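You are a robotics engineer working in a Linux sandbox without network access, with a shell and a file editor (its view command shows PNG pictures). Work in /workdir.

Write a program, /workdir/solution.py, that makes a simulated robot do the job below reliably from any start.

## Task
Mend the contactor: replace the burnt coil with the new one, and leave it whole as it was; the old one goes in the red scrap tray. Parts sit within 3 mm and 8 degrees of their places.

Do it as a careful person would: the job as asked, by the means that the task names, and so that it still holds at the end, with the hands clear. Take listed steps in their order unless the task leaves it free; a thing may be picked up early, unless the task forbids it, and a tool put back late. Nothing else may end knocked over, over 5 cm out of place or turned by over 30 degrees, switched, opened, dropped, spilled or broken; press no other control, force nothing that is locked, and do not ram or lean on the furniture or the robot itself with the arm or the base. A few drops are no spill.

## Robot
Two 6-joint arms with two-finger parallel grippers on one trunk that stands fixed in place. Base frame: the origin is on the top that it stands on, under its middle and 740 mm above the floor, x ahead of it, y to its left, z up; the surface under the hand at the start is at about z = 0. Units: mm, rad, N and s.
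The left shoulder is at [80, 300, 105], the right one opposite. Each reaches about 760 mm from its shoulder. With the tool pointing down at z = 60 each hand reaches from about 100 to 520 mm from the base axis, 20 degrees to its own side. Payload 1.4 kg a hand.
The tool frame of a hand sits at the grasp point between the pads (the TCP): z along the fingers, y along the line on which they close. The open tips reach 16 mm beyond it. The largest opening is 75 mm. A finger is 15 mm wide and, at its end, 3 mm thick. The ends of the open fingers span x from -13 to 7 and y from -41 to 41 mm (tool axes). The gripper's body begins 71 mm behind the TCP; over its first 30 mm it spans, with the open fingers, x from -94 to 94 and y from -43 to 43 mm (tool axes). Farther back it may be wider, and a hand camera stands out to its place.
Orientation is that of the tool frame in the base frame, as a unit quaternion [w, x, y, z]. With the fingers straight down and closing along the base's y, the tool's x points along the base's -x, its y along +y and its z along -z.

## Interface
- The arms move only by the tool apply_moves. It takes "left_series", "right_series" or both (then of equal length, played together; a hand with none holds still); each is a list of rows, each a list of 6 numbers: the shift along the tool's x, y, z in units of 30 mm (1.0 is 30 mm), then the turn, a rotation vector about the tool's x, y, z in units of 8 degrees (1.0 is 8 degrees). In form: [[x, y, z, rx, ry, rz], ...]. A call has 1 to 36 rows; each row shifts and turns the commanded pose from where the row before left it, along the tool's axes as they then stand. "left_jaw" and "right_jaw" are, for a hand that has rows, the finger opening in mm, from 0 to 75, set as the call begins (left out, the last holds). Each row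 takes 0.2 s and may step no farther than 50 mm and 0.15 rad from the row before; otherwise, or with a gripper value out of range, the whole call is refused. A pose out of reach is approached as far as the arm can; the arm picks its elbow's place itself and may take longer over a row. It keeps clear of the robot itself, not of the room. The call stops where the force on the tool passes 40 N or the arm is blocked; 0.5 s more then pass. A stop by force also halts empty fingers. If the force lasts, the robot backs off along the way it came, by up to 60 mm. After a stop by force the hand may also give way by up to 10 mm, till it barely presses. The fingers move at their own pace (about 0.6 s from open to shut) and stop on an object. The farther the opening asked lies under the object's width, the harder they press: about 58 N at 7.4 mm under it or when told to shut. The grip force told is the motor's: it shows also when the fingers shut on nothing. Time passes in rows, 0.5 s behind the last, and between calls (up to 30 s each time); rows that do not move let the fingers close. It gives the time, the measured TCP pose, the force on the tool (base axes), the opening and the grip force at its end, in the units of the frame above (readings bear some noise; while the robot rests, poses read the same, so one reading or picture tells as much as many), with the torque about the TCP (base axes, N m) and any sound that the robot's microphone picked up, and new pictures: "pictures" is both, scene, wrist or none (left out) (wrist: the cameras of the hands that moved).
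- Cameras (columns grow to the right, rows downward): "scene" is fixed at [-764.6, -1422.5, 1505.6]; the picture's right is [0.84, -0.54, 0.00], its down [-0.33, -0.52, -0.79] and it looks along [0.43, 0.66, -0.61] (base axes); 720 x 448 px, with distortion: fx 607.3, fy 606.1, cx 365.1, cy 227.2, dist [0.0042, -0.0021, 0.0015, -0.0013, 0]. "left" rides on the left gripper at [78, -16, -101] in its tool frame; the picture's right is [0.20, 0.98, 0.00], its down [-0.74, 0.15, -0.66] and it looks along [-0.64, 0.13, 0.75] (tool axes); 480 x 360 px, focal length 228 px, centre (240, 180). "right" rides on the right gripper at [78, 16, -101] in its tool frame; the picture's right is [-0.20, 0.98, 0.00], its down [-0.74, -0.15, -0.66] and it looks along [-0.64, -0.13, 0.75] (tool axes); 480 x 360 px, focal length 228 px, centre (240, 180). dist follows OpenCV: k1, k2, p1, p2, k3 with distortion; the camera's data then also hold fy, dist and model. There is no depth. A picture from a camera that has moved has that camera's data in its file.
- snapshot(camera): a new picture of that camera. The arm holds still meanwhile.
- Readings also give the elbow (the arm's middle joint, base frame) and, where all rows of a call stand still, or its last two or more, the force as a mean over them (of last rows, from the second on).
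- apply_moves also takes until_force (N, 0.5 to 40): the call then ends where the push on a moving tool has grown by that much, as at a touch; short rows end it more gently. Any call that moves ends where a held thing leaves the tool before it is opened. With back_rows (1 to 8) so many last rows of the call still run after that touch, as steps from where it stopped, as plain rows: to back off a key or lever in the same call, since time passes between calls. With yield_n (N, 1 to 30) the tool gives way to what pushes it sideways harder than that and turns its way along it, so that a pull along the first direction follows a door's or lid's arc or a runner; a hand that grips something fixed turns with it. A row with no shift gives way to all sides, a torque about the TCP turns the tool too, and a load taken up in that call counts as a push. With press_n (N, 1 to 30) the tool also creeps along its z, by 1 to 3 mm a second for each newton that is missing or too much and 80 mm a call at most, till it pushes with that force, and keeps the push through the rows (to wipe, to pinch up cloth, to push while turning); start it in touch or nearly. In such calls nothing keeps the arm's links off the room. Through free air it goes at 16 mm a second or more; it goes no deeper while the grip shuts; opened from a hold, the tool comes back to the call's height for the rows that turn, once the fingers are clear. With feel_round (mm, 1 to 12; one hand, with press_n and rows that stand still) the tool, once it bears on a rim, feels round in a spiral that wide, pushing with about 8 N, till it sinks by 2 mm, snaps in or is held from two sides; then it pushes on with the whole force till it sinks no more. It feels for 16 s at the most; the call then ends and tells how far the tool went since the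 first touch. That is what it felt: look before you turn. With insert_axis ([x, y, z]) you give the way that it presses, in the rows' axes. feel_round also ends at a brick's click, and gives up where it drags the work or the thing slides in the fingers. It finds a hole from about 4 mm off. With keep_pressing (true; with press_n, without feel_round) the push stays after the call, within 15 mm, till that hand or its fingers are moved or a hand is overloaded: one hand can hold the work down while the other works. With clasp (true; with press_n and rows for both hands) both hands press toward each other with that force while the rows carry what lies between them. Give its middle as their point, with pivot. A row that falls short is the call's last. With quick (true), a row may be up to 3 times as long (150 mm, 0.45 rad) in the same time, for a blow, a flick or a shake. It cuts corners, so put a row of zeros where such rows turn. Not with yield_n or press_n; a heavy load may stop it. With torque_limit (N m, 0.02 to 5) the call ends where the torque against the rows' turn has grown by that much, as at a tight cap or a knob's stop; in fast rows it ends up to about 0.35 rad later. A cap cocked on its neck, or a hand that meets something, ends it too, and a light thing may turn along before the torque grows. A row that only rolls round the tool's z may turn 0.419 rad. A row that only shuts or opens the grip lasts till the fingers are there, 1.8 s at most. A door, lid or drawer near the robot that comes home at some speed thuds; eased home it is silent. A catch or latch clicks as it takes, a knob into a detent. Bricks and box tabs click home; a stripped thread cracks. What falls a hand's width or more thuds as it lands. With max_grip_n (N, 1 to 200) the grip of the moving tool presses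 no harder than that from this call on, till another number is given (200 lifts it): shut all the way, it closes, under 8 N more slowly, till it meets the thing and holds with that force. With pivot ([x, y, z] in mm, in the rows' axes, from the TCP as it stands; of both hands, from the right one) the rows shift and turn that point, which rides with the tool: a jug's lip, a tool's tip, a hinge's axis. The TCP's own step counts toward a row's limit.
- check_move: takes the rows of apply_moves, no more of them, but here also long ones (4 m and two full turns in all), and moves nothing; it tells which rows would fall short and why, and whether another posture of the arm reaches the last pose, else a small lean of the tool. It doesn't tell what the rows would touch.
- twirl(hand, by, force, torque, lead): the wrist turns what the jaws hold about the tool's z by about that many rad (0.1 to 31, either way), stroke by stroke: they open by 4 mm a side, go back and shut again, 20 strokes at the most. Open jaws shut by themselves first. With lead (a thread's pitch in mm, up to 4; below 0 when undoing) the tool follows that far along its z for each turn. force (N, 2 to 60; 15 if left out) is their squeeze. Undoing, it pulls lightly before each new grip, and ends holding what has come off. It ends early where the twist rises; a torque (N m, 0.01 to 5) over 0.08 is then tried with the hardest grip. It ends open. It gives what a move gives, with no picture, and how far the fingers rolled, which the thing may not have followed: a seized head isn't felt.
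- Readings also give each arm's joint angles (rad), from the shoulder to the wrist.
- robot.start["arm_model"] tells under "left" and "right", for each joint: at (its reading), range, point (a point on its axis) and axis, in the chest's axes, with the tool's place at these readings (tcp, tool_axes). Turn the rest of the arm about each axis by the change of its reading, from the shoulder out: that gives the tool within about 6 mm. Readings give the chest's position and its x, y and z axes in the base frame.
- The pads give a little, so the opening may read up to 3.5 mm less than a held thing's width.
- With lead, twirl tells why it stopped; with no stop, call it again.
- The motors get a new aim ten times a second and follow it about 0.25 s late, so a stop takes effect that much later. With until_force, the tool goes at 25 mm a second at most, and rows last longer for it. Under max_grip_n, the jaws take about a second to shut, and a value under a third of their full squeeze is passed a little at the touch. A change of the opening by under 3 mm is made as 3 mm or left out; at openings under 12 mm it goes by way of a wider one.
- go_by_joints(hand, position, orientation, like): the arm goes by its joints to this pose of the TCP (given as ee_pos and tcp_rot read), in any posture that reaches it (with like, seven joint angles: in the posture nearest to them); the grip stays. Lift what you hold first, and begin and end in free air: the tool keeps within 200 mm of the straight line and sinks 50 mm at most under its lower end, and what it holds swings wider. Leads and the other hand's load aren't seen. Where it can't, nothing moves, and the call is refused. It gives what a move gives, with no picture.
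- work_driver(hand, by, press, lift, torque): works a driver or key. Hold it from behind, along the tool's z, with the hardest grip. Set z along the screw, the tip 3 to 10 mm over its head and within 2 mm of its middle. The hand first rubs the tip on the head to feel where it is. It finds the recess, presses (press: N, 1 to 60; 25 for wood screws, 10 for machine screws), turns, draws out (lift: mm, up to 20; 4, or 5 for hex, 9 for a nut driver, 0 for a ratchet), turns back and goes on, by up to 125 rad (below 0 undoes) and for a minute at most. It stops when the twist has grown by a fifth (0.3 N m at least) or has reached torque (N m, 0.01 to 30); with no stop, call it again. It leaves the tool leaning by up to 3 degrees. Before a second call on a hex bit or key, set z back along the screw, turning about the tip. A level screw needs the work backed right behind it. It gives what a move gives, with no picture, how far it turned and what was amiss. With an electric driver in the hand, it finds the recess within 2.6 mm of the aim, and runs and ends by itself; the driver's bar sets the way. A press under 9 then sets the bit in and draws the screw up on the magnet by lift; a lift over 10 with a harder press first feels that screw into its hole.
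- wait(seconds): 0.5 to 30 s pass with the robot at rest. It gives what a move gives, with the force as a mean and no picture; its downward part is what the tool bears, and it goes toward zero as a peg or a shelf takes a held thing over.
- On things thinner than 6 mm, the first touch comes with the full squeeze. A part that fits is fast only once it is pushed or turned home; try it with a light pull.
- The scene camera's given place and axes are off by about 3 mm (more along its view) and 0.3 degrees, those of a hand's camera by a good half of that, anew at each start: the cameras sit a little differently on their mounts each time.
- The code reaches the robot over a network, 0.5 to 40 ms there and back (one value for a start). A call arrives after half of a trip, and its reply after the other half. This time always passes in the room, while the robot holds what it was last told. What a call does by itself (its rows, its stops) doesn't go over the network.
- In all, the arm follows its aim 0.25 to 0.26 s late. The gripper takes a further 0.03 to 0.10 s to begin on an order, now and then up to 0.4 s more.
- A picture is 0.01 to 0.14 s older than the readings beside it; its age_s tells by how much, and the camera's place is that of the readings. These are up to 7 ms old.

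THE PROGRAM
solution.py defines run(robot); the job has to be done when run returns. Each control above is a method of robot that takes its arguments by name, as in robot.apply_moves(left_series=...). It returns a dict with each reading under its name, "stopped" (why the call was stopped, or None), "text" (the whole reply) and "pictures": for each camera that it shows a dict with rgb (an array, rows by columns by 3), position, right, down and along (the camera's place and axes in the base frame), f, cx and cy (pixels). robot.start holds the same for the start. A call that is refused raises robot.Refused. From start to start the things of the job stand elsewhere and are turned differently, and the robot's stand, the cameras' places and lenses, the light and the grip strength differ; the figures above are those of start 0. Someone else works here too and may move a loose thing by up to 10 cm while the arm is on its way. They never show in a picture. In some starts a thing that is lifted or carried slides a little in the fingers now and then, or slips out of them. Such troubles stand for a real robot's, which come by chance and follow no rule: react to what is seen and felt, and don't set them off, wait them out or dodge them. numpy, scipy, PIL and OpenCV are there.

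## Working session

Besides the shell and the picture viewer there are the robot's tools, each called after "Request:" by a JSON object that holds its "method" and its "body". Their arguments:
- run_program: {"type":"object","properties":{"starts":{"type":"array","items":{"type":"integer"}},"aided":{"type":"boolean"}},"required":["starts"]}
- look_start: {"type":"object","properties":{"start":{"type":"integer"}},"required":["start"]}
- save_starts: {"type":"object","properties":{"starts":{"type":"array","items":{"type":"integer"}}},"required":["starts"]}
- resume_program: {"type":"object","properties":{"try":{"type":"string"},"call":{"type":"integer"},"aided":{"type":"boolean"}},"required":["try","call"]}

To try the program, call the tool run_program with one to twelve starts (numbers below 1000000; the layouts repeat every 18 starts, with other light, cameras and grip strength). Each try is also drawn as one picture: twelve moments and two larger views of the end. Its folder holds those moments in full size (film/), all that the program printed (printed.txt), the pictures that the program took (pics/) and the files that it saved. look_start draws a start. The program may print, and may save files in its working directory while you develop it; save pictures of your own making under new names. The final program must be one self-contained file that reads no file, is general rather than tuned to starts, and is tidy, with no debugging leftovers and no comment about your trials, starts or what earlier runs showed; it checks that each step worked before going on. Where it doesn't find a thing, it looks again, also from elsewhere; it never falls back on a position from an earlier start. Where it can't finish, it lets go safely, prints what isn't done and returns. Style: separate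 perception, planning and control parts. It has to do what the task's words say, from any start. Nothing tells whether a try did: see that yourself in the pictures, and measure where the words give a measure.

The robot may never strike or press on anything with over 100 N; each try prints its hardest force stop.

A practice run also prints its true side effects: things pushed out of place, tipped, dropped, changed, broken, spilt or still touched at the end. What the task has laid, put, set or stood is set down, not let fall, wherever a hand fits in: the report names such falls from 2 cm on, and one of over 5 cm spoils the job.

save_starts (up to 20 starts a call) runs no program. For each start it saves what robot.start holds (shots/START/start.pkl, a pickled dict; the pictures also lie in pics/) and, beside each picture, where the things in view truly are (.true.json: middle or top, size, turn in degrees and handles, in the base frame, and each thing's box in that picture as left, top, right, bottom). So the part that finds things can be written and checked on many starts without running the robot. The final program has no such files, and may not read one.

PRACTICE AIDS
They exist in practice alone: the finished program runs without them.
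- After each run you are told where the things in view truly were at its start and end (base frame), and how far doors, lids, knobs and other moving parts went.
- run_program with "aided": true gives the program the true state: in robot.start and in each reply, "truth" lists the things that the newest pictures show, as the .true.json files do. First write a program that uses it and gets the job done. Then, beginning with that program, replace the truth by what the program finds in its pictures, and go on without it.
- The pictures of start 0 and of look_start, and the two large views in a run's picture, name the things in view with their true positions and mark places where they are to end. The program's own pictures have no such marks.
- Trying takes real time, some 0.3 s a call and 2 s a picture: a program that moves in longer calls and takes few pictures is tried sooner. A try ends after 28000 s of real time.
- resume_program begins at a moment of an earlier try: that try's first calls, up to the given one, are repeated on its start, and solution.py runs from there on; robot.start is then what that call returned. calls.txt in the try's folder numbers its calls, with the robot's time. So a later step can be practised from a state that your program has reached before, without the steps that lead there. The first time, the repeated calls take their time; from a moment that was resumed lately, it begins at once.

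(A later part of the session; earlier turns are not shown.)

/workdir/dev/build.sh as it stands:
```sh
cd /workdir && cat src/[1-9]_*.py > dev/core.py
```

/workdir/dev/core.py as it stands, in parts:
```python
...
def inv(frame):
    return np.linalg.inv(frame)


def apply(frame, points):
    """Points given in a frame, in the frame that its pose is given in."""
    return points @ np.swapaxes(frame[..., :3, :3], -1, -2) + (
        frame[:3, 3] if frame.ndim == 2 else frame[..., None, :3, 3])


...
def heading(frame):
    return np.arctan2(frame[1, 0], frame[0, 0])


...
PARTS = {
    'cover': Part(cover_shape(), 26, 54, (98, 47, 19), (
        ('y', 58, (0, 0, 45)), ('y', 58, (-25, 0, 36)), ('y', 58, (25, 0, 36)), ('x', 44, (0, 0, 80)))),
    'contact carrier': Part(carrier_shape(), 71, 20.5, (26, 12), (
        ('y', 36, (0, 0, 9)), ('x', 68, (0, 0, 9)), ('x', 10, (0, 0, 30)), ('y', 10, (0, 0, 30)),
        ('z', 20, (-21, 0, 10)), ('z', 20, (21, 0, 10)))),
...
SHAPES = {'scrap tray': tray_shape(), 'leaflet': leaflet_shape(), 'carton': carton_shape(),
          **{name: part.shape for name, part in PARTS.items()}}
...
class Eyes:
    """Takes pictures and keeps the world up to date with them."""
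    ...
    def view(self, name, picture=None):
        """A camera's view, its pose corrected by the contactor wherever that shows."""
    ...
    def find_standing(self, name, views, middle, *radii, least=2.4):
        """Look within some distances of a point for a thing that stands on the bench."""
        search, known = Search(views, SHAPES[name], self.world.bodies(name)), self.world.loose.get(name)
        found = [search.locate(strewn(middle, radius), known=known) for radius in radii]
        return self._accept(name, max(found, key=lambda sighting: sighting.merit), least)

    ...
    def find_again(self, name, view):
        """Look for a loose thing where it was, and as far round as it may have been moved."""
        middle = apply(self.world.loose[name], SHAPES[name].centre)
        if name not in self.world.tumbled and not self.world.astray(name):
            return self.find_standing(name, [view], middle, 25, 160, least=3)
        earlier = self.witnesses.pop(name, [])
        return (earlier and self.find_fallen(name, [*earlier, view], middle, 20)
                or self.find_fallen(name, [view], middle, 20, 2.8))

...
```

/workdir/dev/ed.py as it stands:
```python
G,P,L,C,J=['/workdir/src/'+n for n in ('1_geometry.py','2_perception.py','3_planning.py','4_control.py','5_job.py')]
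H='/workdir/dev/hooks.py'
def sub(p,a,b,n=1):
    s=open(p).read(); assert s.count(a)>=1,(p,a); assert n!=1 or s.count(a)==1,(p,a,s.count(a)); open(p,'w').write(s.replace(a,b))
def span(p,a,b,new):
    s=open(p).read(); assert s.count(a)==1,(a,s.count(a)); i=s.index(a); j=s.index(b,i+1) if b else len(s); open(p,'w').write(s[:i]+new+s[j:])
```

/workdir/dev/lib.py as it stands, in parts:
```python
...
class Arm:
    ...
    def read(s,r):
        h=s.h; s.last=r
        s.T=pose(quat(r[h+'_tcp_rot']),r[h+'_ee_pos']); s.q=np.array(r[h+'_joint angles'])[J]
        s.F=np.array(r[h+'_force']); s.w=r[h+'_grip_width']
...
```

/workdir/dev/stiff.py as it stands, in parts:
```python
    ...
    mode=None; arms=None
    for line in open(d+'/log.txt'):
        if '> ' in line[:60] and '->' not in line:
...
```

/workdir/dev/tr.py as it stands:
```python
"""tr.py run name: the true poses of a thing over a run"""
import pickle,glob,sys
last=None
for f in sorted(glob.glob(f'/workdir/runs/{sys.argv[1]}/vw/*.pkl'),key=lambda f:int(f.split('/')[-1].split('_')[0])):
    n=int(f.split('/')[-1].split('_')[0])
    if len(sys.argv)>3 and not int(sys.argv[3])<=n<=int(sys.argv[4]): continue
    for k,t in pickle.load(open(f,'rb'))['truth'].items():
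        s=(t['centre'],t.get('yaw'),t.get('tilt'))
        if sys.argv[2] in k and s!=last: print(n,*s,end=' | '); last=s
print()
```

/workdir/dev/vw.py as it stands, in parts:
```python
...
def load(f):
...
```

```bash
cd /workdir/runs; grep -H "locate scrap tray" 02[5-8]_start*/log.txt | sed -E 's/ +/ /g; s/\/log.txt//; s/ up \[[^]]*\]//; s/locate scrap tray standing//; s/ t ?[0-9.]+\]/]/' | awk '{ if (match($0,/ERR \[[^]]*\] yaw [-0-9.]+/)) { s=substr($0,RSTART+5,RLENGTH-5); gsub(/\]|yaw/," ",s); split(s,a," "); if (a[1]*a[1]+a[2]*a[2]+a[3]*a[3]>64 || a[4]*a[4]>16) print } }' | cut -c1-190; grep -c "locate scrap tray" 02[5-8]_start*/log.txt | awk -F: '{s+=$2} END{print s}'; grep -H "TROUBLE.*tray" 02[3-8]_start*/log.txt | cut -c1-150
```

```text
025_start10:[115]  r25 merit 6.3 score 1.34 q 0.93 n 260 [ 329.23 -207.55 -6.99] yaw 2.2 tilt 0.4 ERR [-0.3 4.4 -7. ] yaw -0.4 0.9s
025_start10:[115]  r159 merit 6.3 score 1.34 q 0.93 n 260 [ 329.23 -207.55 -6.99] yaw 2.2 tilt 0.4 ERR [-0.3 4.4 -7. ] yaw -0.4 1.0s
025_start15:[311]  r129 merit 2.8 score 0.60 q 0.58 n 50 [ 233.25 -479.41 -0.05] yaw -179.0 tilt 0.1 ERR [16.5 -8.6 -0. ] yaw -0.2 0.7s
025_start17:[105]  r25 merit 5.6 score 1.42 q 0.77 n 301 [ 411.26 -259.2 -4.45] yaw 44.6 tilt 1.5 ERR [-6.9 -3.9 -4.5] yaw 0.0 1.0s
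025_start17:[105]  r159 merit 5.7 score 1.42 q 0.78 n 301 [ 411.35 -259.17 -4.59] yaw 44.5 tilt 1.8 ERR [-6.7 -3.9 -4.6] yaw -0.1 1.2s
025_start2:[ 5]  r419 merit 6.1 score 2.53 q 0.71 n 174 [ 381.62 -160.56 -4.71] yaw 1.1 tilt 0.4 ERR [ 6.3 5.5 -4.7] yaw 0.7 2.1s
025_start2:[116]  r25 merit 5.0 score 1.30 q 0.68 n 257 [ 381.25 -152.62 -7.48] yaw 1.6 tilt 2.3 ERR [-0.4 4.1 -7.5] yaw -0.3 1.0s
025_start2:[116]  r159 merit 5.0 score 1.30 q 0.68 n 257 [ 381.25 -152.62 -7.48] yaw 1.6 tilt 2.3 ERR [-0.4 4.1 -7.5] yaw -0.3 1.0s
025_start20:[ 5]  r419 merit 4.1 score 1.57 q 0.50 n 182 [ 357.64 -176.36 -10.25] yaw 2.5 tilt 1.8 ERR [-12.5 -5.6 -10.3] yaw 2.5 2.9s
025_start20:[115]  r25 merit 4.9 score 1.24 q 0.66 n 307 [ 379.86 -158.21 -7.95] yaw 1.4 tilt 2.0 ERR [ 1.7 1.4 -8. ] yaw -0.2 0.9s
025_start20:[115]  r159 merit 3.4 score 0.95 q 0.45 n 277 [ 377.25 -150.53 6.56] yaw -88.9 tilt 1.5 ERR [-1.6 8.6 6.6] yaw -0.4 1.2s
025_start29:[ 5]  r419 merit 3.4 score 1.40 q 0.53 n 48 [ 220.85 -471.38 -1.98] yaw 0.4 tilt 0.2 ERR [ 8.4 -1.7 -2. ] yaw 1.1 2.1s
025_start32:[226]  r159 merit 5.4 score 1.32 q 0.76 n 260 [ 487.05 -252.94 -6.26] yaw 45.0 tilt 0.4 ERR [-6. -4.3 -6.3] yaw -0.2 1.1s
025_start5:[106]  r25 merit 3.8 score 1.33 q 0.47 n 206 [ 322.8 -406.4 -3.44] yaw 1.1 tilt 0.3 ERR [-10.1 16.8 -3.4] yaw 0.3 1.0s
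025_start5:[106]  r159 merit 4.0 score 1.27 q 0.52 n 184 [ 322.69 -401.39 -3.38] yaw 1.0 tilt 0.2 ERR [-10.1 21.8 -3.4] yaw 0.3 1.0s
025_start53:[108]  r25 merit 5.1 score 1.35 q 0.68 n 304 [ 414.66 -261.82 -3.33] yaw 43.8 tilt 0.6 ERR [-7.8 -8.2 -3.3] yaw -0.3 0.9s
025_start53:[108]  r159 merit 5.0 score 1.35 q 0.67 n 304 [ 414.66 -261.84 -3.29] yaw 43.8 tilt 0.6 ERR [-7.8 -8.2 -3.3] yaw -0.3 0.9s
026_start22:[795]  r129 merit 5.3 score 2.38 q 0.59 n 139 [ 279.43 -389.82 -5.55] yaw -4.8 tilt 0.3 ERR [ 1.1 -8.5 -5.5] yaw -0.1 1.6s
026_start22:[802]  r129 merit 5.8 score 1.93 q 0.79 n 131 [ 285.31 -383.29 -5.74] yaw -4.2 tilt 0.6 ERR [ 6.8 -2.2 -5.7] yaw 0.5 1.4s
026_start22:[817]  r129 merit 3.7 score 1.00 q 0.55 n 135 [ 280.91 -389.35 -6.75] yaw -5.1 tilt 0.4 ERR [ 2.1 -8.4 -6.7] yaw -0.4 1.0s
026_start22:[824]  r129 merit 3.8 score 1.07 q 0.55 n 135 [ 280.81 -389.12 -6.7 ] yaw -5.0 tilt 0.4 ERR [ 1.8 -8.5 -6.7] yaw -0.4 0.8s
026_start22:[906]  r129 merit 6.8 score 3.09 q 0.81 n 234 [ 276.89 -382.87 -8.28] yaw -4.8 tilt 1.5 ERR [-1.2 -1.8 -8.3] yaw -0.2 2.5s
026_start23:[ 5]  r419 merit 5.6 score 1.51 q 0.86 n 110 [ 337.77 -434.84 -1.24] yaw 90.8 tilt 0.7 ERR [ 10.9 -15. -1.2] yaw 0.4 3.1s
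026_start23:[104]  r25 merit 5.6 score 1.11 q 0.89 n 167 [ 321.2 -428.38 -3. ] yaw 0.9 tilt 0.6 ERR [-9.2 -1.9 -3. ] yaw -0.0 1.2s
026_start23:[104]  r159 merit 5.4 score 1.16 q 0.81 n 196 [ 284.34 -428.98 -2.62] yaw 1.0 tilt 0.7 ERR [-46. -1.9 -2.6] yaw 0.1 1.2s
026_start23:[110]  r25 merit 5.2 score 1.27 q 0.75 n 226 [ 323.41 -423.21 -2.62] yaw 0.9 tilt 0.6 ERR [-6.9 3.3 -2.6] yaw 0.0 1.3s
026_start23:[110]  r159 merit 5.2 score 1.27 q 0.74 n 230 [ 321.88 -424.11 -3.15] yaw 1.1 tilt 1.3 ERR [-8.3 2.7 -3.2] yaw 0.1 1.5s
026_start23:[148]  r129 merit 4.3 score 1.28 q 0.63 n 126 [ 333.55 -433.76 -6.65] yaw 0.4 tilt 1.0 ERR [ 2.5 -10.4 -6.7] yaw -0.3 1.1s
026_start26:[ 5]  r419 merit 5.9 score 3.11 q 0.65 n 209 [ 461.73 -281.37 -6.13] yaw 44.9 tilt 0.7 ERR [ 7.8 1.5 -6.1] yaw 0.5 3.4s
026_start31:[ 5]  r419 merit 6.0 score 1.79 q 0.80 n 224 [ 329.69 -215.07 -4.87] yaw 1.1 tilt 0.5 ERR [ 6.1 2.3 -4.9] yaw 0.9 3.3s
026_start31:[ 96]  r129 merit 1.0 score 0.04 q 0.62 n 10 [ 325.64 -202.28 -0.06] yaw 107.3 tilt 0.0 ERR [ 5.7 16. -0.1] yaw 16.8 0.7s
026_start31:[155]  r129 merit 3.2 score 0.85 q 0.57 n 69 [ 343.96 -231.5 -0.84] yaw 90.5 tilt 0.1 ERR [ 14.1 -18.7 -0.8] yaw -0.8 0.8s
026_start34:[165]  r129 merit 6.5 score 2.55 q 0.87 n 95 [ 219.9 -395.13 0.07] yaw 88.1 tilt 0.0 ERR [ 11.6 -20. 0.1] yaw 0.2 3.3s
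026_start34:[234]  r129 merit 5.8 score 3.63 q 0.70 n 109 [ 202.92 -386.38 -5.14] yaw -1.9 tilt 0.4 ERR [ -4.6 -11.1 -5.1] yaw 0.4 1.2s
026_start34:[243]  r129 merit 5.9 score 2.49 q 0.67 n 168 [ 206.47 -387.77 -5.34] yaw -2.6 tilt 0.7 ERR [ -1. -12.2 -5.3] yaw -0.3 1.7s
026_start34:[280]  r129 merit 5.7 score 3.16 q 0.65 n 143 [ 201.79 -385.99 -3.19] yaw -1.5 tilt 0.4 ERR [ -5.3 -10.6 -3.2] yaw 0.9 1.6s
026_start34:[388]  r129 merit 3.8 score 1.26 q 0.63 n 60 [ 205.98 -389.99 -5.81] yaw -3.7 tilt 0.7 ERR [ -0.4 -14.1 -5.8] yaw -1.2 1.5s
026_start36:[ 70]  r129 merit 6.0 score 3.26 q 0.73 n 122 [ 330.42 -228.49 -2.68] yaw -0.1 tilt 0.5 ERR [ 2.2 -10.2 -2.7] yaw -0.0 2.3s
026_start36:[116]  r159 merit 4.7 score 1.00 q 0.69 n 258 [ 322.63 -200.21 -1.67] yaw -89.8 tilt 0.7 ERR [-7.7 18. -1.7] yaw -0.2 1.2s
026_start36:[230]  r129 merit 2.9 score 0.51 q 0.70 n 40 [ 330.81 -227.6 -1.65] yaw -178.7 tilt 0.2 ERR [ 0.8 -9.4 -1.6] yaw 1.1 1.2s
026_start50:[108]  r25 merit 5.2 score 1.31 q 0.73 n 248 [ 492.16 -249.04 -6.88] yaw -135.6 tilt 1.1 ERR [ 6.9 -2.2 -6.9] yaw -0.1 1.6s
027_start54:[ 99]  r40 merit 5.8 score 3.91 q 0.64 n 198 [ 333.45 -226.78 -3.01] yaw 0.6 tilt 0.6 ERR [ 2.1 -10. -3. ] yaw 0.1 2.3s
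027_start54:[ 99]  r129 merit 5.8 score 3.91 q 0.64 n 199 [ 333.44 -226.81 -3.04] yaw 0.5 tilt 0.6 ERR [ 2.1 -10. -3. ] yaw 0.1 2.4s
027_start54:[125]  r40 merit 5.7 score 1.54 q 0.89 n 108 [ 342.57 -219.51 0. ] yaw 0.3 tilt 0.0 ERR [12.2 -1.5 0. ] yaw -0.0 1.6s
027_start58:[227]  r159 merit 5.0 score 1.25 q 0.72 n 208 [ 283.23 -364.79 -3.72] yaw -178.8 tilt 0.6 ERR [ 8. -2.2 -3.7] yaw 0.0 1.4s
027_start59:[ 5]  r419 merit 5.7 score 1.62 q 0.87 n 114 [ 337.93 -434.36 -1.48] yaw 90.5 tilt 0.8 ERR [ 11.8 -15.2 -1.5] yaw 0.2 3.1s
027_start59:[152]  r25 merit 5.7 score 1.11 q 0.88 n 201 [ 294.99 -426.93 -3.32] yaw -179.9 tilt 0.4 ERR [-35.5 -3.4 -3.3] yaw -0.2 1.5s
027_start59:[152]  r159 merit 5.8 score 1.20 q 0.89 n 182 [ 311.52 -426.87 -3.41] yaw 0.1 tilt 0.4 ERR [-19. -3.5 -3.4] yaw -0.2 1.7s
027_start59:[169]  r40 merit 6.8 score 2.40 q 0.81 n 278 [ 322.83 -427.07 -4.51] yaw -0.8 tilt 0.5 ERR [-7.4 -5.9 -4.5] yaw -0.1 1.8s
027_start59:[169]  r129 merit 6.8 score 2.40 q 0.81 n 278 [ 322.83 -427.05 -4.48] yaw -0.8 tilt 0.5 ERR [-7.4 -5.8 -4.5] yaw -0.1 3.0s
027_start62:[106]  r25 merit 5.5 score 1.16 q 0.79 n 280 [ 462.87 -287.86 -5.38] yaw 45.2 tilt 0.9 ERR [-7.2 -3. -5.4] yaw -0.2 1.7s
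027_start62:[106]  r159 merit 5.6 score 1.25 q 0.80 n 283 [ 461.69 -288.34 -3.64] yaw 45.1 tilt 1.2 ERR [-8.2 -2.4 -3.6] yaw -0.2 1.7s
027_start65:[ 5]  r419 merit 3.5 score 1.38 q 0.95 n 18 [ 207.9 -487.22 -2.41] yaw -1.2 tilt 0.3 ERR [ -3.9 -14.3 -2.4] yaw -0.7 2.8s
027_start68:[ 47]  r40 merit 6.5 score 4.39 q 0.77 n 220 [ 487.63 -254.57 -9.54] yaw 45.5 tilt 2.1 ERR [-6.5 -1.2 -9.5] yaw 0.6 2.6s
027_start68:[ 47]  r129 merit 6.5 score 4.39 q 0.77 n 220 [ 487.63 -254.57 -9.54] yaw 45.5 tilt 2.1 ERR [-6.5 -1.2 -9.5] yaw 0.6 2.6s
027_start70:[ 5]  r419 merit 6.5 score 2.07 q 0.94 n 103 [ 226.73 -387.2 0.05] yaw 89.9 tilt 0.0 ERR [ 10.2 -17.8 0.1] yaw 0.1 2.5s
027_start70:[263]  r25 merit 5.8 score 1.35 q 0.82 n 290 [ 204.58 -379.66 -5.74] yaw -1.4 tilt 0.9 ERR [-4.2 -6.5 -5.7] yaw -0.2 1.5s
027_start70:[263]  r159 merit 6.1 score 1.44 q 0.85 n 296 [ 203.55 -378.9 -2.77] yaw -1.3 tilt 1.0 ERR [-5.3 -5.7 -2.8] yaw -0.2 1.4s
027_start71:[110]  r25 merit 5.5 score 1.28 q 0.79 n 241 [ 416.26 -251.41 -7.91] yaw -135.9 tilt 1.1 ERR [ 6.8 -2.7 -7.9] yaw -0.1 1.1s
028_start74:[ 5]  r419 merit 5.3 score 1.58 q 0.72 n 181 [ 359.13 -173.16 -21.82] yaw 2.6 tilt 4.0 ERR [-11.5 -3.8 -21.9] yaw 2.4 3.5s
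028_start74:[112]  r25 merit 4.4 score 1.03 q 0.65 n 185 [ 374.37 -178.11 5.2 ] yaw -89.2 tilt 0.9 ERR [ 0.3 -18.2 5.2] yaw 0.3 1.7s
028_start74:[112]  r159 merit 5.2 score 1.11 q 0.78 n 220 [ 374.71 -206.22 5.68] yaw 90.8 tilt 0.8 ERR [ 0.6 -46.3 5.7] yaw 0.3 1.8s
028_start74:[118]  r25 merit 5.7 score 1.02 q 0.91 n 165 [ 374.74 -158.07 -8.26] yaw 0.2 tilt 1.5 ERR [ 1.6 1.8 -8.3] yaw -0.3 0.8s
028_start74:[118]  r159 merit 5.6 score 1.05 q 0.90 n 166 [ 374.6 -158.1 -8.22] yaw 0.2 tilt 1.5 ERR [ 1.4 1.7 -8.2] yaw -0.3 0.9s
028_start74:[124]  r25 merit 5.1 score 1.07 q 0.76 n 224 [ 374.37 -158.74 -7.89] yaw 0.9 tilt 2.7 ERR [ 1.6 1.2 -7.9] yaw 0.4 1.0s
028_start74:[124]  r159 merit 5.1 score 1.07 q 0.76 n 224 [ 374.37 -158.74 -7.89] yaw 0.9 tilt 2.7 ERR [ 1.6 1.2 -7.9] yaw 0.4 1.4s
028_start76:[183]  r25 merit 5.3 score 1.24 q 0.77 n 220 [ 272.71 -369.7 -2.36] yaw 2.0 tilt 0.7 ERR [-10.1 -4.1 -2.4] yaw 0.1 1.5s
028_start76:[183]  r159 merit 5.3 score 1.24 q 0.76 n 227 [ 270.81 -370.86 -2.31] yaw 1.6 tilt 0.1 ERR [-11.8 -5.2 -2.3] yaw -0.3 1.8s
028_start80:[201]  r25 merit 5.8 score 1.24 q 0.86 n 249 [ 508.42 -324.58 -2.13] yaw 52.7 tilt 1.0 ERR [-7.4 -2.6 -2.1] yaw -0.4 1.5s
028_start80:[201]  r159 merit 5.8 score 1.24 q 0.86 n 249 [ 508.42 -324.59 -2.13] yaw 52.7 tilt 1.0 ERR [-7.4 -2.6 -2.1] yaw -0.4 1.7s
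028_start83:[ 5]  r419 merit 3.3 score 0.77 q 0.59 n 74 [ 226.18 -466.55 -1.37] yaw 0.3 tilt 0.2 ERR [13.6 2. -1.4] yaw 0.9 2.8s
028_start83:[134]  r40 merit 6.1 score 2.91 q 0.71 n 171 [ 216.63 -474.74 0.73] yaw 179.6 tilt 0.2 ERR [12.6 -1.1 0.7] yaw 0.5 2.6s
028_start83:[134]  r129 merit 6.1 score 2.92 q 0.71 n 171 [ 216.6 -474.71 0.73] yaw 179.5 tilt 0.2 ERR [12.5 -1.1 0.7] yaw 0.4 3.1s
028_start83:[161]  r40 merit 6.7 score 2.79 q 0.83 n 162 [ 218. -481.66 -3.8 ] yaw 176.8 tilt 0.4 ERR [14.7 -3.4 -3.8] yaw -0.2 3.0s
028_start83:[161]  r129 merit 6.6 score 2.72 q 0.81 n 165 [ 214.77 -479.94 -0.11] yaw 176.8 tilt 0.2 ERR [11.3 -1.7 -0.1] yaw -0.3 3.2s
028_start83:[178]  r25 merit 5.3 score 1.28 q 0.76 n 209 [ 210.27 -481.26 -5.87] yaw 176.8 tilt 0.3 ERR [ 7. -2.8 -5.9] yaw -0.3 0.9s
028_start86:[110]  r25 merit 5.7 score 1.27 q 0.83 n 264 [ 491.66 -249.61 -7. ] yaw -135.9 tilt 1.2 ERR [ 6.5 -1.1 -7. ] yaw -0.2 1.2s
028_start87:[ 5]  r419 merit 3.6 score 1.56 q 0.47 n 78 [ 238.41 -456.66 -3.13] yaw -90.3 tilt 0.2 ERR [12.3 13.5 -3.1] yaw -0.7 3.0s
028_start87:[106]  r25 merit 5.8 score 1.25 q 0.90 n 170 [ 210.69 -470.02 -0.95] yaw -0.3 tilt 0.5 ERR [-9.1 0. -1. ] yaw -0.0 1.0s
249
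023_start4/log.txt:[311 t 581.2]          TROUBLE Trouble('no hand can take the burnt coil to the scrap tray')
023_start4/log.txt:[313 t 591.3]          TROUBLE Trouble('no hand can take the burnt coil to the scrap tray')
023_start4/log.txt:[315 t 595.0]          TROUBLE Trouble('no hand can take the burnt coil to the scrap tray')
023_start4/log.txt:[317 t 598.8]          TROUBLE Trouble('no hand can take the burnt coil to the scrap tray')
023_start4/log.txt:[319 t 602.5]          TROUBLE Trouble('no hand can take the burnt coil to the scrap tray')
023_start4/log.txt:[321 t 606.3]          TROUBLE Trouble('no hand can take the burnt coil to the scrap tray')
023_start4/log.txt:[323 t 610.1]          TROUBLE Trouble('no hand can take the burnt coil to the scrap tray')
023_start4/log.txt:[325 t 613.8]          TROUBLE Trouble('no hand can take the burnt coil to the scrap tray')
023_start4/log.txt:[327 t 617.5]          TROUBLE Trouble('no hand can take the burnt coil to the scrap tray')
023_start4/log.txt:[329 t 621.2]          TROUBLE Trouble('no hand can take the burnt coil to the scrap tray')
025_start20/log.txt:[115 t 244.3]        TROUBLE Trouble('the scrap tray has been moved')
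026_start23/log.txt:[104 t 221.8]        TROUBLE Trouble('the scrap tray has been moved')
027_start59/log.txt:[152 t 347.1]        TROUBLE Trouble('the scrap tray has been moved')
028_start74/log.txt:[112 t 250.7]        TROUBLE Trouble('the scrap tray has been moved')
028_start74/log.txt:[118 t 268.5]        TROUBLE Trouble('the scrap tray has been moved')
028_start87/log.txt:[106 t 250.2]        TROUBLE Trouble('the scrap tray has been moved')
```

```bash
cd /workdir/dev; cat vw.py; cat > t3.py <<'E'
import sys,glob,re,pickle,numpy as np,core as c,copy
from core import *
import vw
np.set_printoptions(precision=1,suppress=True,linewidth=200)
E
ls ../runs/028_start74/vw | head -12
```

```text
"""load saved views"""
import sys,pickle,glob,types; sys.path.insert(0,'/workdir/dev')
import numpy as np, cv2, core as c
NAMES={'cover':'contactor cover','armature':'steel armature','scrap tray':'red scrap tray','leaflet':'contactor leaflet'}
def load(f):
    d=pickle.load(open(f,'rb')); pic=dict(d['pic']); pic['rgb']=cv2.imdecode(pic.pop('png'),1)
    bl=[]
    for planes,mats,T,slack,names in d['blockers']:
        sh=c.SHAPES[names[0]] if names else types.SimpleNamespace(planes=planes,materials=mats)
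        bl.append(c.Body(sh,T,slack))
    v=c.View(pic,d['camera'],bl,d['doubt']); v.anchored=d['anchored']; v.side=f.split('_')[-1][:-4]
    w=d['world']
    for k,val in vars(c.World()).items():
        if not hasattr(w,k): setattr(w,k,val)
    return v,w,d['hands'],d['truth']
def hand(hs,side):
    T,op,load,lp=hs[side]; return types.SimpleNamespace(pose=T,opening=op,load=load,load_pose=lp,side=side)
000_left.pkl
000_right.pkl
000_scene.pkl
005_left.pkl
005_right.pkl
005_scene.pkl
009_left.pkl
017_left.pkl
034_left.pkl
037_left.pkl
045_left.pkl
049_left.pkl
```

```bash
cd /workdir/dev; export OMP_NUM_THREADS=1 OPENBLAS_NUM_THREADS=1; cat > trayck.py <<'E'
import sys,glob,re,pickle,numpy as np,core as c,copy
from core import *
import vw
np.set_printoptions(precision=0,suppress=True,linewidth=200)
for d in sorted(glob.glob('/workdir/runs/'+sys.argv[1])):
    log=open(d+'/log.txt').read()
    for m in re.finditer(r'\[ *(\d+) t[^\n]*> check_tray (\w+)',log):
        n=int(m[1]); f=f'{d}/vw/{n:03d}_{m[2]}.pkl'
        v,w,hs,truth=vw.load(f); C=pickle.load(open(f,'rb'))['C']
        s=vw.load(d+'/vw/005_scene.pkl')[0]
        if 'red scrap tray' not in truth: continue
        t=truth['red scrap tray']; out=''
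        for views in ([v],[s,v]):
            ww=copy.deepcopy(w); e=Eyes(None,ww,{})
            ok=e.find_standing('scrap tray',views,ww.loose['scrap tray'][:3,3],25,160,least=3)
            T=inv(ww.calibration.contactor)@ww.loose['scrap tray']
            out+=f" | {ok} {apply(T,SHAPES['scrap tray'].centre)-apply(inv(C),np.array(t['centre']))} yaw {(np.degrees(heading(T)+heading(C))-t['yaw'])%180-90:.0f}"
        print(d[-11:],n,out,flush=True)
E
(python trayck.py '02[56]_*' > /tmp/a.txt 2>&1 &  python trayck.py '02[78]_*' > /tmp/b.txt 2>&1; wait); cat /tmp/a.txt /tmp/b.txt
```

```text
Traceback (most recent call last):
  File "/workdir/dev/trayck.py", line 14, in <module>
    ww=copy.deepcopy(w); e=Eyes(None,ww,{})
       ^^^^^^^^^^^^^
AttributeError: 'function' object has no attribute 'deepcopy'
Traceback (most recent call last):
  File "/workdir/dev/trayck.py", line 14, in <module>
    ww=copy.deepcopy(w); e=Eyes(None,ww,{})
       ^^^^^^^^^^^^^
AttributeError: 'function' object has no attribute 'deepcopy'
```

```bash
cd /workdir/dev; export OMP_NUM_THREADS=1 OPENBLAS_NUM_THREADS=1; sed -i 's/copy.deepcopy(w)/pickle.loads(pickle.dumps(w))/' trayck.py
(python trayck.py '02[56]_*' > /tmp/a.txt 2>&1 &  python trayck.py '02[78]_*' > /tmp/b.txt 2>&1; wait); cat /tmp/a.txt /tmp/b.txt
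```

```text
/025_start0 114  | True [ 1.  1. -3.] yaw 0 | True [ 1.  1. -3.] yaw 0
025_start10 115  | True [-0.  4. -7.] yaw -0 | True [-2.  4. -4.] yaw -0
025_start15 102  | True [-4. -0. -3.] yaw 0 | True [ 4. -1. -4.] yaw -0
025_start17 105  | True [-6. -4. -6.] yaw -0 | True [-6. -4. -6.] yaw -0
/025_start2 116  | True [-1.  4. -8.] yaw 0 | True [-1.  4. -8.] yaw 0
025_start20 115  | True [ 2.  1. -8.] yaw -0 | True [ 2.  1. -8.] yaw -0
025_start20 121  | True [ 1.  2. -7.] yaw 0 | True [ 1.  2. -7.] yaw 0
025_start25 114  | True [-2. -3. -1.] yaw -0 | True [-2. -3. -1.] yaw -0
025_start29 115  | True [-3. -1. -1.] yaw -0 | True [-3. -1. -1.] yaw -0
025_start32 226  | True [-4. -4. -5.] yaw -0 | True [-4. -3. -5.] yaw -0
/025_start5 106  | True [-1. -4. -6.] yaw 0 | True [-1. -4. -6.] yaw 0
025_start53 108  | True [-8. -8. -3.] yaw -0 | True [ 9. -4. -9.] yaw 1
/025_start6 114  | True [-1.  0. -3.] yaw -0 | True [-1.  0. -3.] yaw -0
026_start19 264  | True [-1. -2. -1.] yaw -0 | True [-1. -2. -1.] yaw -0
026_start21 121  | True [ 0. -0. -5.] yaw 0 | True [ 0. -0. -5.] yaw 0
026_start22 120  | True [ 2. -0. -6.] yaw 0 | True [ 2. -1. -6.] yaw 0
026_start23 104  | True [-9. -2. -3.] yaw 0 | True [-9. -2. -3.] yaw 0
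026_start23 110  | True [-7.  3. -3.] yaw 0 | True [-7.  3. -2.] yaw -0
026_start27 111  | True [-0.  0. -2.] yaw 0 | True [-0.  0. -2.] yaw 0
026_start31 115  | True [-1.  1. -5.] yaw 0 | True [-1.  1. -5.] yaw 0
026_start34 316  | True [-1. -3. -6.] yaw 0 | True [-1. -3. -6.] yaw 0
026_start36 116  | True [ 0.  3. -3.] yaw 0 | True [ 0.  3. -3.] yaw 0
026_start43 122  | True [-3. -0. -2.] yaw -0 | True [-2. -3. -5.] yaw -0
026_start50 108  | True [-1. -2. -4.] yaw -0 | True [-1. -2. -4.] yaw -0
027_start54 208  | True [ 2. -2. -4.] yaw 0 | True [ 2. -2. -4.] yaw 0
027_start55 115  | True [-0. -2. -4.] yaw -0 | True [-0. -2. -4.] yaw -0
027_start58 227  | True [-1. -3. -3.] yaw -0 | True [-1. -3. -3.] yaw -0
027_start59 152  | True [-35.  -3.  -3.] yaw -0 | True [-6. -4. -4.] yaw -0
027_start61 117  | True [-3. -1. -3.] yaw -0 | True [-3. -1. -3.] yaw -0
027_start62 106  | True [-8. -2. -4.] yaw -0 | True [-8. -2. -4.] yaw -0
027_start65 145  | True [-7. -3. -0.] yaw -1 | True [-7. -3. -0.] yaw -1
027_start66 214  | True [-3. -3. -3.] yaw -0 | True [-3. -3. -3.] yaw -0
027_start68 167  | True [ 1. -0. -3.] yaw -0 | True [ 1. -0. -3.] yaw -0
027_start70 263  | True [-5. -6. -3.] yaw -0 | True [-5. -6. -3.] yaw -0
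027_start71 110  | True [-2. -2. -4.] yaw 0 | True [-2. -2. -4.] yaw 0
028_start72 145  | True [ 2.  4. -5.] yaw 0 | True [ 2.  4. -5.] yaw 0
028_start73 160  | True [ 1. -3. -4.] yaw -0 | True [-1. -4. -1.] yaw -0
028_start74 112  | True [ 2. -0. -8.] yaw 1 | True [ 2. -0. -8.] yaw 1
028_start74 118  | True [ 1.  2. -8.] yaw -0 | True [-2.  2. -8.] yaw -0
028_start74 124  | True [ 2.  1. -8.] yaw 0 | True [ 2.  1. -8.] yaw 0
028_start75 120  | True [ 0. -1. -5.] yaw -0 | True [ 0. -1. -5.] yaw -0
028_start76 183  | True [-10.  -4.  -2.] yaw 0 | True [-11.  -4.  -1.] yaw -0
028_start78 118  | True [ 1.  0. -5.] yaw -0 | True [ 1.  0. -5.] yaw -0
028_start80 201  | True [-7. -3. -2.] yaw -0 | True [-7. -3. -2.] yaw -0
028_start81 117  | True [-1.  3. -4.] yaw -0 | True [-1.  3. -4.] yaw -0
028_start83 178  | True [ 2. -3. -3.] yaw -0 | True [ 2. -3. -3.] yaw -0
028_start84 109  | True [-3. -6.  0.] yaw -0 | True [-3. -6.  0.] yaw -0
028_start86 110  | True [-2.  0. -3.] yaw -0 | True [ 7. -1. -7.] yaw -0
028_start87 106  | True [-9.  0. -1.] yaw -0 | True [-13.   0.  -1.] yaw -0
028_start87 112  | True [1. 1. 0.] yaw 0 | True [1. 1. 0.] yaw 0
```

```bash
cd /workdir/dev; cat > t.py <<'E'
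from ed import *
sub(P,'''        """Look for a loose thing where it was, and as far round as it may have been moved."""
''','''        """Look for a loose thing where it was, and as far round as it may have been moved.

        The tray is too large to show whole in a hand's view, so the scene camera helps."""
''')
sub(P,"""            return self.find_standing(name, [view], middle, 25, 160, least=3)
""","""            views = [view] if name in PARTS else [self.view('scene'), view]
            return self.find_standing(name, views, middle, 25, 160, least=3)
""")
E
python t.py; sh build.sh; sh lg 028_start76 563 575 190; grep -H "TROUBLE" ../runs/02[5-8]_start*/log.txt | grep -v "slipped" | grep -v "026_start\(26\|30\|31\|43\)\|027_start66" | sed -E 's/ +/ /g; s/..\/runs\///; s/\/log.txt//; s/TROUBLE Trouble//' | cut -c1-130
```

```text
[563] view right a=True q=0.79 n=351 innov [-0.12 -0.06 -0.1 ] [ 0.01 -0.76 -0.57] True mah 2/166 q0=0.79
[563] held contact carrier True q 0.58 n 276 change [-0.05 0.11 0. ] [-0.04 0.01 -0.01] rel [-1.55 -2.38 80.96] [-0.14 0.04 0.57] ERR [ 0.5 -0.3 -1.8] yaw 0.6
[564] move right 5r d=[-4.63 3.9 -4.39] -> [ 253.3 -103. 104. ] F[-1.9 -0.7 -1.6] w35.3 g54.1 
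[565] view right a=True q=0.84 n=343 innov [ 0.14 -0.13 -0.25] [0.69 0.17 0.25] True mah 3/196 q0=0.84
[565] held contact carrier True q 0.58 n 276 change [ 0. -0.03 0.02] [ 0.01 -0.01 -0.02] rel [-0.55 -1.05 81.53] [0.16 0.15 0.24] ERR [ 0.5 -0.1 -1.2] yaw 0.2
[566] move right 4r d=[ 0.3 -0.84 0.05] -> [ 253.6 -102.8 104. ] F[-0.4 0.1 -0.2] w35.3 g53.7 
[567] view right a=True q=0.84 n=342 innov [ 0.03 -0.04 -0.1 ] [ 0.17 -0.35 -0.01] True mah 1/195 q0=0.84
[567] held contact carrier True q 0.59 n 275 change [0.02 0.01 0. ] [ 0.02 -0. -0. ] rel [-0.29 -0.8 81.54] [ 0.32 0.18 -0.18] ERR [ 0.8 0.1 -1.2] yaw -0.2
[567] > sink 0 right
[567] > set_down
[567] > feel_down
[568] move right 7r d=[ 7.65 -2. 13.1 ] -> [255. -98.5 96.5] F[0.2 0.2 0.8] w35.3 g54.2 
[569] move right 4r d=[1.31 0.03 3.78] -> [255.6 -98.1 95.9] F[-0.2 0.7 6.1] w35.3 g54.1 
[570] move right 4r d=[1.31 0.03 3.78] -> [255.4 -98.1 95.8] F[0. 0.7 7.4] w35.3 g54.1 
[571] view right a=True q=0.82 n=336 innov [ 0.02 -0.04 0.13] [-0.79 -0.09 -0.54] True mah 2/187 q0=0.83
[571] held contact carrier True q 0.56 n 276 change [ 0.06 -0.12 0.01] [-0.01 0.02 0.04] rel [ 2.35 4.3 74.23] [ 1.48 -0.94 -0.02] ERR [ 0. -0.2 -1.5] yaw -0.0
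[571] > release
[572] move right 6r d=[ -7.3 3.44 -12.47] -> [255.9 -98.4 96.3] F[0. 0.5 1.2] w35.3 g53.9 
[573] move right 4r d=[ 0. 0. -0.] {'right_jaw': 54.0} -> [256. -98.5 96.3] F[ 1.1 0.6 -0.1] w54.4 g0.1 
[573] > rise 60.3938189526296
[574] move right 8r d=[-22.92 -0.75 -57.83] -> [ 256.3 -102.2 158.6] F[-0.3 -1. -1.1] w54.4 g0.1 
[575] view right a=True q=0.79 n=241 innov [-0.05 0.52 -0.22] [1.3 0.15 1.33] True mah 3/170 q0=0.81
[575] sits contact carrier False q 0.75 n 329 rel [2.69 4.29 2.85] [ 1.24 -0.47 -0.2 ] ERR [ 0.5 -0.1 -1.9] yaw -0.2
[575] TROUBLE Trouble('the contact carrier does not show where it should')
[575] > recover
[575] > back_off left
025_start0:[129 t 281.1] ('the left arm cannot go where it should')
025_start15:[304 t 605.0] ('the right arm does not reach there')
025_start15:[311 t 629.8] ('the place for the cover is not free')
025_start20:[115 t 244.3] ('the scrap tray has been moved')
025_start32:[141 t 312.2] ('the fingers did not close on the armature')
025_start5:[117 t 242.5] ('the burnt coil does not show where it should')
025_start5:[188 t 437.0] ('the burnt coil is nowhere to be seen')
025_start5:[257 t 620.0] ('the burnt coil is nowhere to be seen')
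025_start5:[326 t 808.8] ('the burnt coil is nowhere to be seen')
026_start22:[213 t 452.3] ('the armature did not come to rest on the bench')
026_start22:[414 t 726.8] ('the armature does not go into its seat')
026_start22:[517 t 905.6] ('the armature does not show where it should')
026_start22:[633 t1143.8] ('the fingers met something on their way round the contact carrier')
026_start22:[776 t1401.8] ('the contact carrier does not show in the cover')
026_start22:[849 t1614.2] ('the contact carrier is nowhere to be seen')
026_start22:[923 t1851.8] ('the contact carrier is nowhere to be seen')
026_start23:[104 t 221.8] ('the scrap tray has been moved')
026_start23:[253 t 516.4] ('the contact carrier does not show between the fingers')
026_start34:[155 t 380.6] ('the fingers did not close on the burnt coil')
026_start34:[179 t 435.6] ('the fingers did not close on the burnt coil')
026_start34:[216 t 534.7] ('the fingers did not close on the burnt coil')
026_start34:[262 t 665.2] ('the fingers did not close on the burnt coil')
027_start54:[125 t 279.8] ('the place for the armature is not free')
027_start54:[151 t 338.7] ('the fingers met something on their way round the armature')
027_start58:[139 t 310.6] ('the fingers met something on their way round the armature')
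027_start59:[152 t 347.1] ('the scrap tray has been moved')
027_start68:[ 58 t 171.1] ('the cover does not show between the fingers')
027_start70:[100 t 239.3] ('the contact carrier did not come to rest on the bench')
027_start70:[110 t 262.3] ('the place for the contact carrier is not free')
027_start70:[117 t 284.2] ('the place for the contact carrier is not free')
027_start70:[124 t 299.9] ('the place for the contact carrier is not free')
027_start70:[141 t 343.7] ('the contact carrier did not come to rest on the bench')
028_start73:[104 t 236.4] ('the armature does not show where it should')
028_start74:[112 t 250.7] ('the scrap tray has been moved')
028_start74:[118 t 268.5] ('the scrap tray has been moved')
028_start75:[165 t 381.8] ('the armature does not show where it should')
028_start76:[575 t1380.8] ('the contact carrier does not show where it should')
028_start76:[615 t1460.8] ('the armature does not show where it should')
028_start76:[1248 t2567.4] ('the seat of the cover does not show')
028_start76:[1491 t2999.7] ('the seat of the cover does not show')
028_start76:[1785 t3506.1] ('the seat of the cover does not show')
028_start76:[2065 t3993.3] ('the seat of the cover does not show')
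028_start76:[2269 t4353.1] ('the seat of the cover does not show')
028_start83:[ 42 t 116.0] ('the cover did not come to rest on the bench')
028_start87:[106 t 250.2] ('the scrap tray has been moved')
```

```bash
cd /workdir/dev; grep -E "INJECT|TROUBLE|locate burnt" ../runs/027_start69/log.txt | sed -E 's/ +/ /g' | cut -c1-200; python tr.py 027_start69 burnt | cut -c1-600; for d in ../runs/02[1-8]_start*; do grep -E "INJECT|TROUBLE.*slipped" $d/log.txt | sed -E 's/ +/ /g' | awk -v d=$(basename $d) '/INJECT/{skip=1;next} {if(!skip) print d,$0; skip=0}'; done | sed -E "s/TROUBLE Trouble\('the //; s/ slipped.*//; s/ t ?[0-9.]+\]/]/" | tr '\n' ';'
```

```text
[100 t 223.9] INJECT drop burnt coil [ 249.13 -429.04 72.19] yaw -77.4 tilt 0.1
[102 t 227.0] TROUBLE Trouble('the burnt coil slipped out of the fingers')
[112 t 239.9] locate burnt coil fallen r231 merit 5.0 score 3.40 q 0.47 n 227 [ 269.23 -527.22 21.07] yaw 178.7 tilt 90.0 up [1. 0.01 0. ] ERR [-2.1 -5.6 -0.9] yaw -0.7 10.3s
[126 t 291.5] INJECT drop new coil [138.51 -50.47 49.58] yaw 48.4 tilt 1.0
[128 t 294.6] TROUBLE Trouble('the new coil slipped out of the fingers')
42 [200.0, -200.0, 46.0] -90.0 0 | 75 [200.0, -201.0, 46.0] -90.0 0 | 99 [198.0, -201.0, 95.0] -90.0 0 | 108 [263.0, -507.0, 22.0] 179.0 90 | 
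021_start0 [ 27] cover;021_start13 [ 27] cover;021_start15 [122] armature;021_start17 [139] armature;021_start4 [ 25] cover;021_start4 [206] armature;021_start9 [131] armature;021_start9 [291] armature;021_start9 [356] armature;023_start14 [ 49] contact carrier;023_start14 [230] contact carrier;023_start4 [ 75] armature;023_start4 [219] burnt coil;023_start4 [258] burnt coil;024_start1 [164] armature;024_start12 [105] new coil;024_start14 [ 29] cover;025_start0 [ 83] armature;025_start15 [158] armature;025_start17 [ 31] cover;025_start17 [162] new coil;025_start25 [138] new coil;025_start32 [ 30] cover;025_start32 [119] armature;025_start32 [169] armature;025_start6 [139] new coil;025_start6 [171] new coil;026_start19 [154] cover;028_start73 [ 90] armature;028_start76 [208] new coil;028_start76 [265] new coil;028_start76 [291] new coil;028_start76 [316] new coil;028_start76 [347] new coil;028_start76 [440] armature;028_start76 [2278] cover;028_start76 [2279] cover;028_start83 [231] armature;028_start87 [226] contact carrier;028_start87 [285] contact carrier;grep: ../runs/022_start0/log.txt: No such file or directory
grep: ../runs/022_start14/log.txt: No such file or directory
grep: ../runs/022_start7/log.txt: No such file or directory
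```

```bash
cd /workdir/dev; for r in "205 208" "262 265" "288 291" "312 316" "343 347" "437 440"; do sh lg 028_start76 $r 230 | grep -E "move|refine|held"; echo; done; cat > ../solution.py <<'E'
def run(robot):
    pass
E
```

```text
[205] move right 4r d=[ 0. 0. -0.] {'right_jaw': 36.0} -> [275. 72.8 25.9] F[0.6 1.4 0.2] w45.1 g50.1 
[206] move right 7r d=[ -7.88 -2.76 -41.93] -> [274.5 69.2 49.8] F[-0.2 0.3 -2.3] w46.2 g0.5 
[207] held new coil TrueSLID q 0.26 n 323 change [ 0.93 -0.75 0.98] [ 5.93 7.64 -22.98] rel [ 33.11 176.12 -8.23] [-0.74 0.11 62.32] ERR [ 8. -0.7 -8.2] yaw 0.3
[208] move right 7r d=[ -1.91 1.76 -30.98] -> [274.8 70.3 55. ] F[1.8 2.5 0.3] w36.1 g0.1 STOP stopped in row 1 (right hand): the held thing left the tool; the commanded pose is now the measured one 

[262] move right 6r d=[ 2.94 0.36 11.34] -> [231. 45.6 27.7] F[ 0. -0.5 0.8] w64.0 g0.0 
[263] refine new coil q 0.59 n 353 rel [-0.01 0.75 0.67] [ 0.14 -0.31 -0.21] ERR [-1.1 1.4 1.9] yaw -0.6
[264] move right 4r d=[-0. 0. 0.] {'right_jaw': 36.0} -> [231. 45.5 27.2] F[ 0.6 0.9 -0.2] w45.6 g53.3 
[265] move right 7r d=[-13.32 1.94 -40.62] -> [230.9 45.8 53.1] F[ 0.8 0.4 -0.8] w36.1 g0.1 STOP stopped in row 7 (right hand): the held thing left the tool; the commanded pose is now the measured one 

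[288] move right 5r d=[-5.48 0.99 -3.37] -> [230.4 42.9 26.8] F[-0.4 -1. -0.6] w64.0 g0.1 
[289] move right 4r d=[ 4.26 -1.61 1.73] -> [229.7 42.4 25.3] F[-0.3 -0.9 0. ] w64.0 g0.1 
[290] move right 4r d=[ 0. -0. 0.] {'right_jaw': 36.0} -> [229.8 42.1 25. ] F[-1.2 -1.8 2.8] w45.1 g50.4 
[291] move right 6r d=[-16.21 0.88 -37.07] -> [230.8 42.3 55.9] F[-1.2 1. -1.7] w36.1 g0.0 STOP stopped in row 6 (right hand): the held thing left the tool; the commanded pose is now the measured one 

[312] refine new coil q 0.62 n 345 rel [0.07 0.71 0.4 ] [ 0.31 0.05 -0.19] ERR [-0.8 1.5 2.7] yaw -0.6
[313] move right 4r d=[ 0. -0. -0.] {'right_jaw': 36.0} -> [231.2 42.8 25.2] F[ 0.2 -0.1 0.7] w45.4 g51.5 
[314] move right 7r d=[-17.84 1.13 -39.12] -> [230.7 39.9 53.6] F[-0.5 -0.4 -2.4] w45.4 g51.4 
[315] held new coil True q 0.62 n 312 change [ 0.22 0.2 -0.28] [ 0.72 -1.47 -0.09] rel [-23.94 140.42 30.47] [ 0.13 0.28 25.93] ERR [-0.9 1.4 2.5] yaw 0.9
[316] move right 16r d=[ -1.65 -149.31 -42.77] -> [244.2 3.6 103.4] F[1. 1. 0.3] w36.1 g0.1 STOP stopped in row 7 (right hand): the held thing left the tool; the commanded pose is now the measured one 

[343] move left 6r d=[ -1.86 -4.9 -11.41] -> [279.4 33.1 22.8] F[ 0.4 -0.2 -0.8] w64.3 g0.1 
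[344] move left 4r d=[0. 0. 0.] {'left_jaw': 36.0} -> [279.4 33.1 22.9] F[ 1.4 -1.5 0. ] w45.1 g50.1 
[345] move left 6r d=[ 4.59 0.16 -31.29] -> [280.5 35.2 49.8] F[-0.6 0. -2.6] w45.1 g49.9 
[346] held new coil True q 0.69 n 261 change [ 0.27 -0.09 -0.37] [2.03 0.43 0.49] rel [ 18.94 146.59 47.24] [-3.02 89.23 4.55] ERR [-1. 1.9 1.4] yaw -38.6
[347] move left 18r d=[ 80.4 -16.87 -47.55] -> [210.6 38.6 68.4] F[-0.1 0. 0.4] w36.1 g0.2 STOP stopped in row 18 (left hand): the held thing left the tool; the commanded pose is now the measured one 

[437] move left 4r d=[-0. -0. 0.] {'left_jaw': 10.0} -> [204.8 184.6 23.8] F[-0.6 1.1 -1.1] w19.5 g55.3 
[438] move left 6r d=[ -0.79 2.53 -36.32] -> [208.5 185.5 53.8] F[ 0.4 -0.1 -2.5] w19.5 g55.2 
[439] held armature True q 0.62 n 108 change [0.24 0.44 0.04] [-0.19 0.92 0.21] rel [-44.15 298.22 28.3 ] [ 1.72 2.49 146.83] ERR [-1.8 2.5 -1.5] yaw 0.8
[440] move left 14r d=[-121.24 -49.6 1.25] -> [255.5 61.9 56. ] F[ 0.5 -0.1 1.1] w9.9 g0.0 STOP stopped in row 14 (left hand): the held thing left the tool; the commanded pose is now the measured one 
```

Request:
{"method": "resume_program", "body": {"try": "027_start69", "call": 104, "aided": true}}

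```text
start 69: the program ran to its end; ended at 230 s after 0 calls; force stops 0; side effects: none; picture: runs/031_start69/film.png
truly, at the start (base frame, mm): new coil middle [134.0, -40.0, 15.0], turned 139.0 degrees; contact carrier middle [200.0, -200.0, 91.0], turned -90.0 degrees; contactor cover middle [200.0, -200.0, 70.0], turned -90.0 degrees; red scrap tray top [220.0, -470.0, 3.0], turned -90.0 degrees; contactor leaflet middle [432.0, -140.0, 133.0], turned -94.0 degrees; red scrap tray middle [220.0, -470.0, 20.0], turned -90.0 degrees; parts box middle [520.0, -670.0, 25.0], turned -96.0 degrees; duct cover middle [820.0, 150.0, 123.0], turned 90.0 degrees
truly, at the end (base frame, mm): new coil middle [134.0, -40.0, 15.0], turned 139.0 degrees; steel armature middle [229.0, -349.0, 12.0], turned -61.0 degrees; contact carrier middle [87.0, -497.0, 20.0], turned 150.0 degrees; contactor cover middle [230.0, 94.0, 44.0], turned -30.0 degrees; burnt coil middle [263.0, -507.0, 22.0], turned 179.0 degrees; red scrap tray top [223.0, -469.0, 3.0], turned -90.0 degrees; red scrap tray middle [223.0, -469.0, 20.0], turned -90.0 degrees; contactor leaflet middle [432.0, -140.0, 133.0], turned -94.0 degrees; parts box middle [520.0, -670.0, 25.0], turned -96.0 degrees
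```

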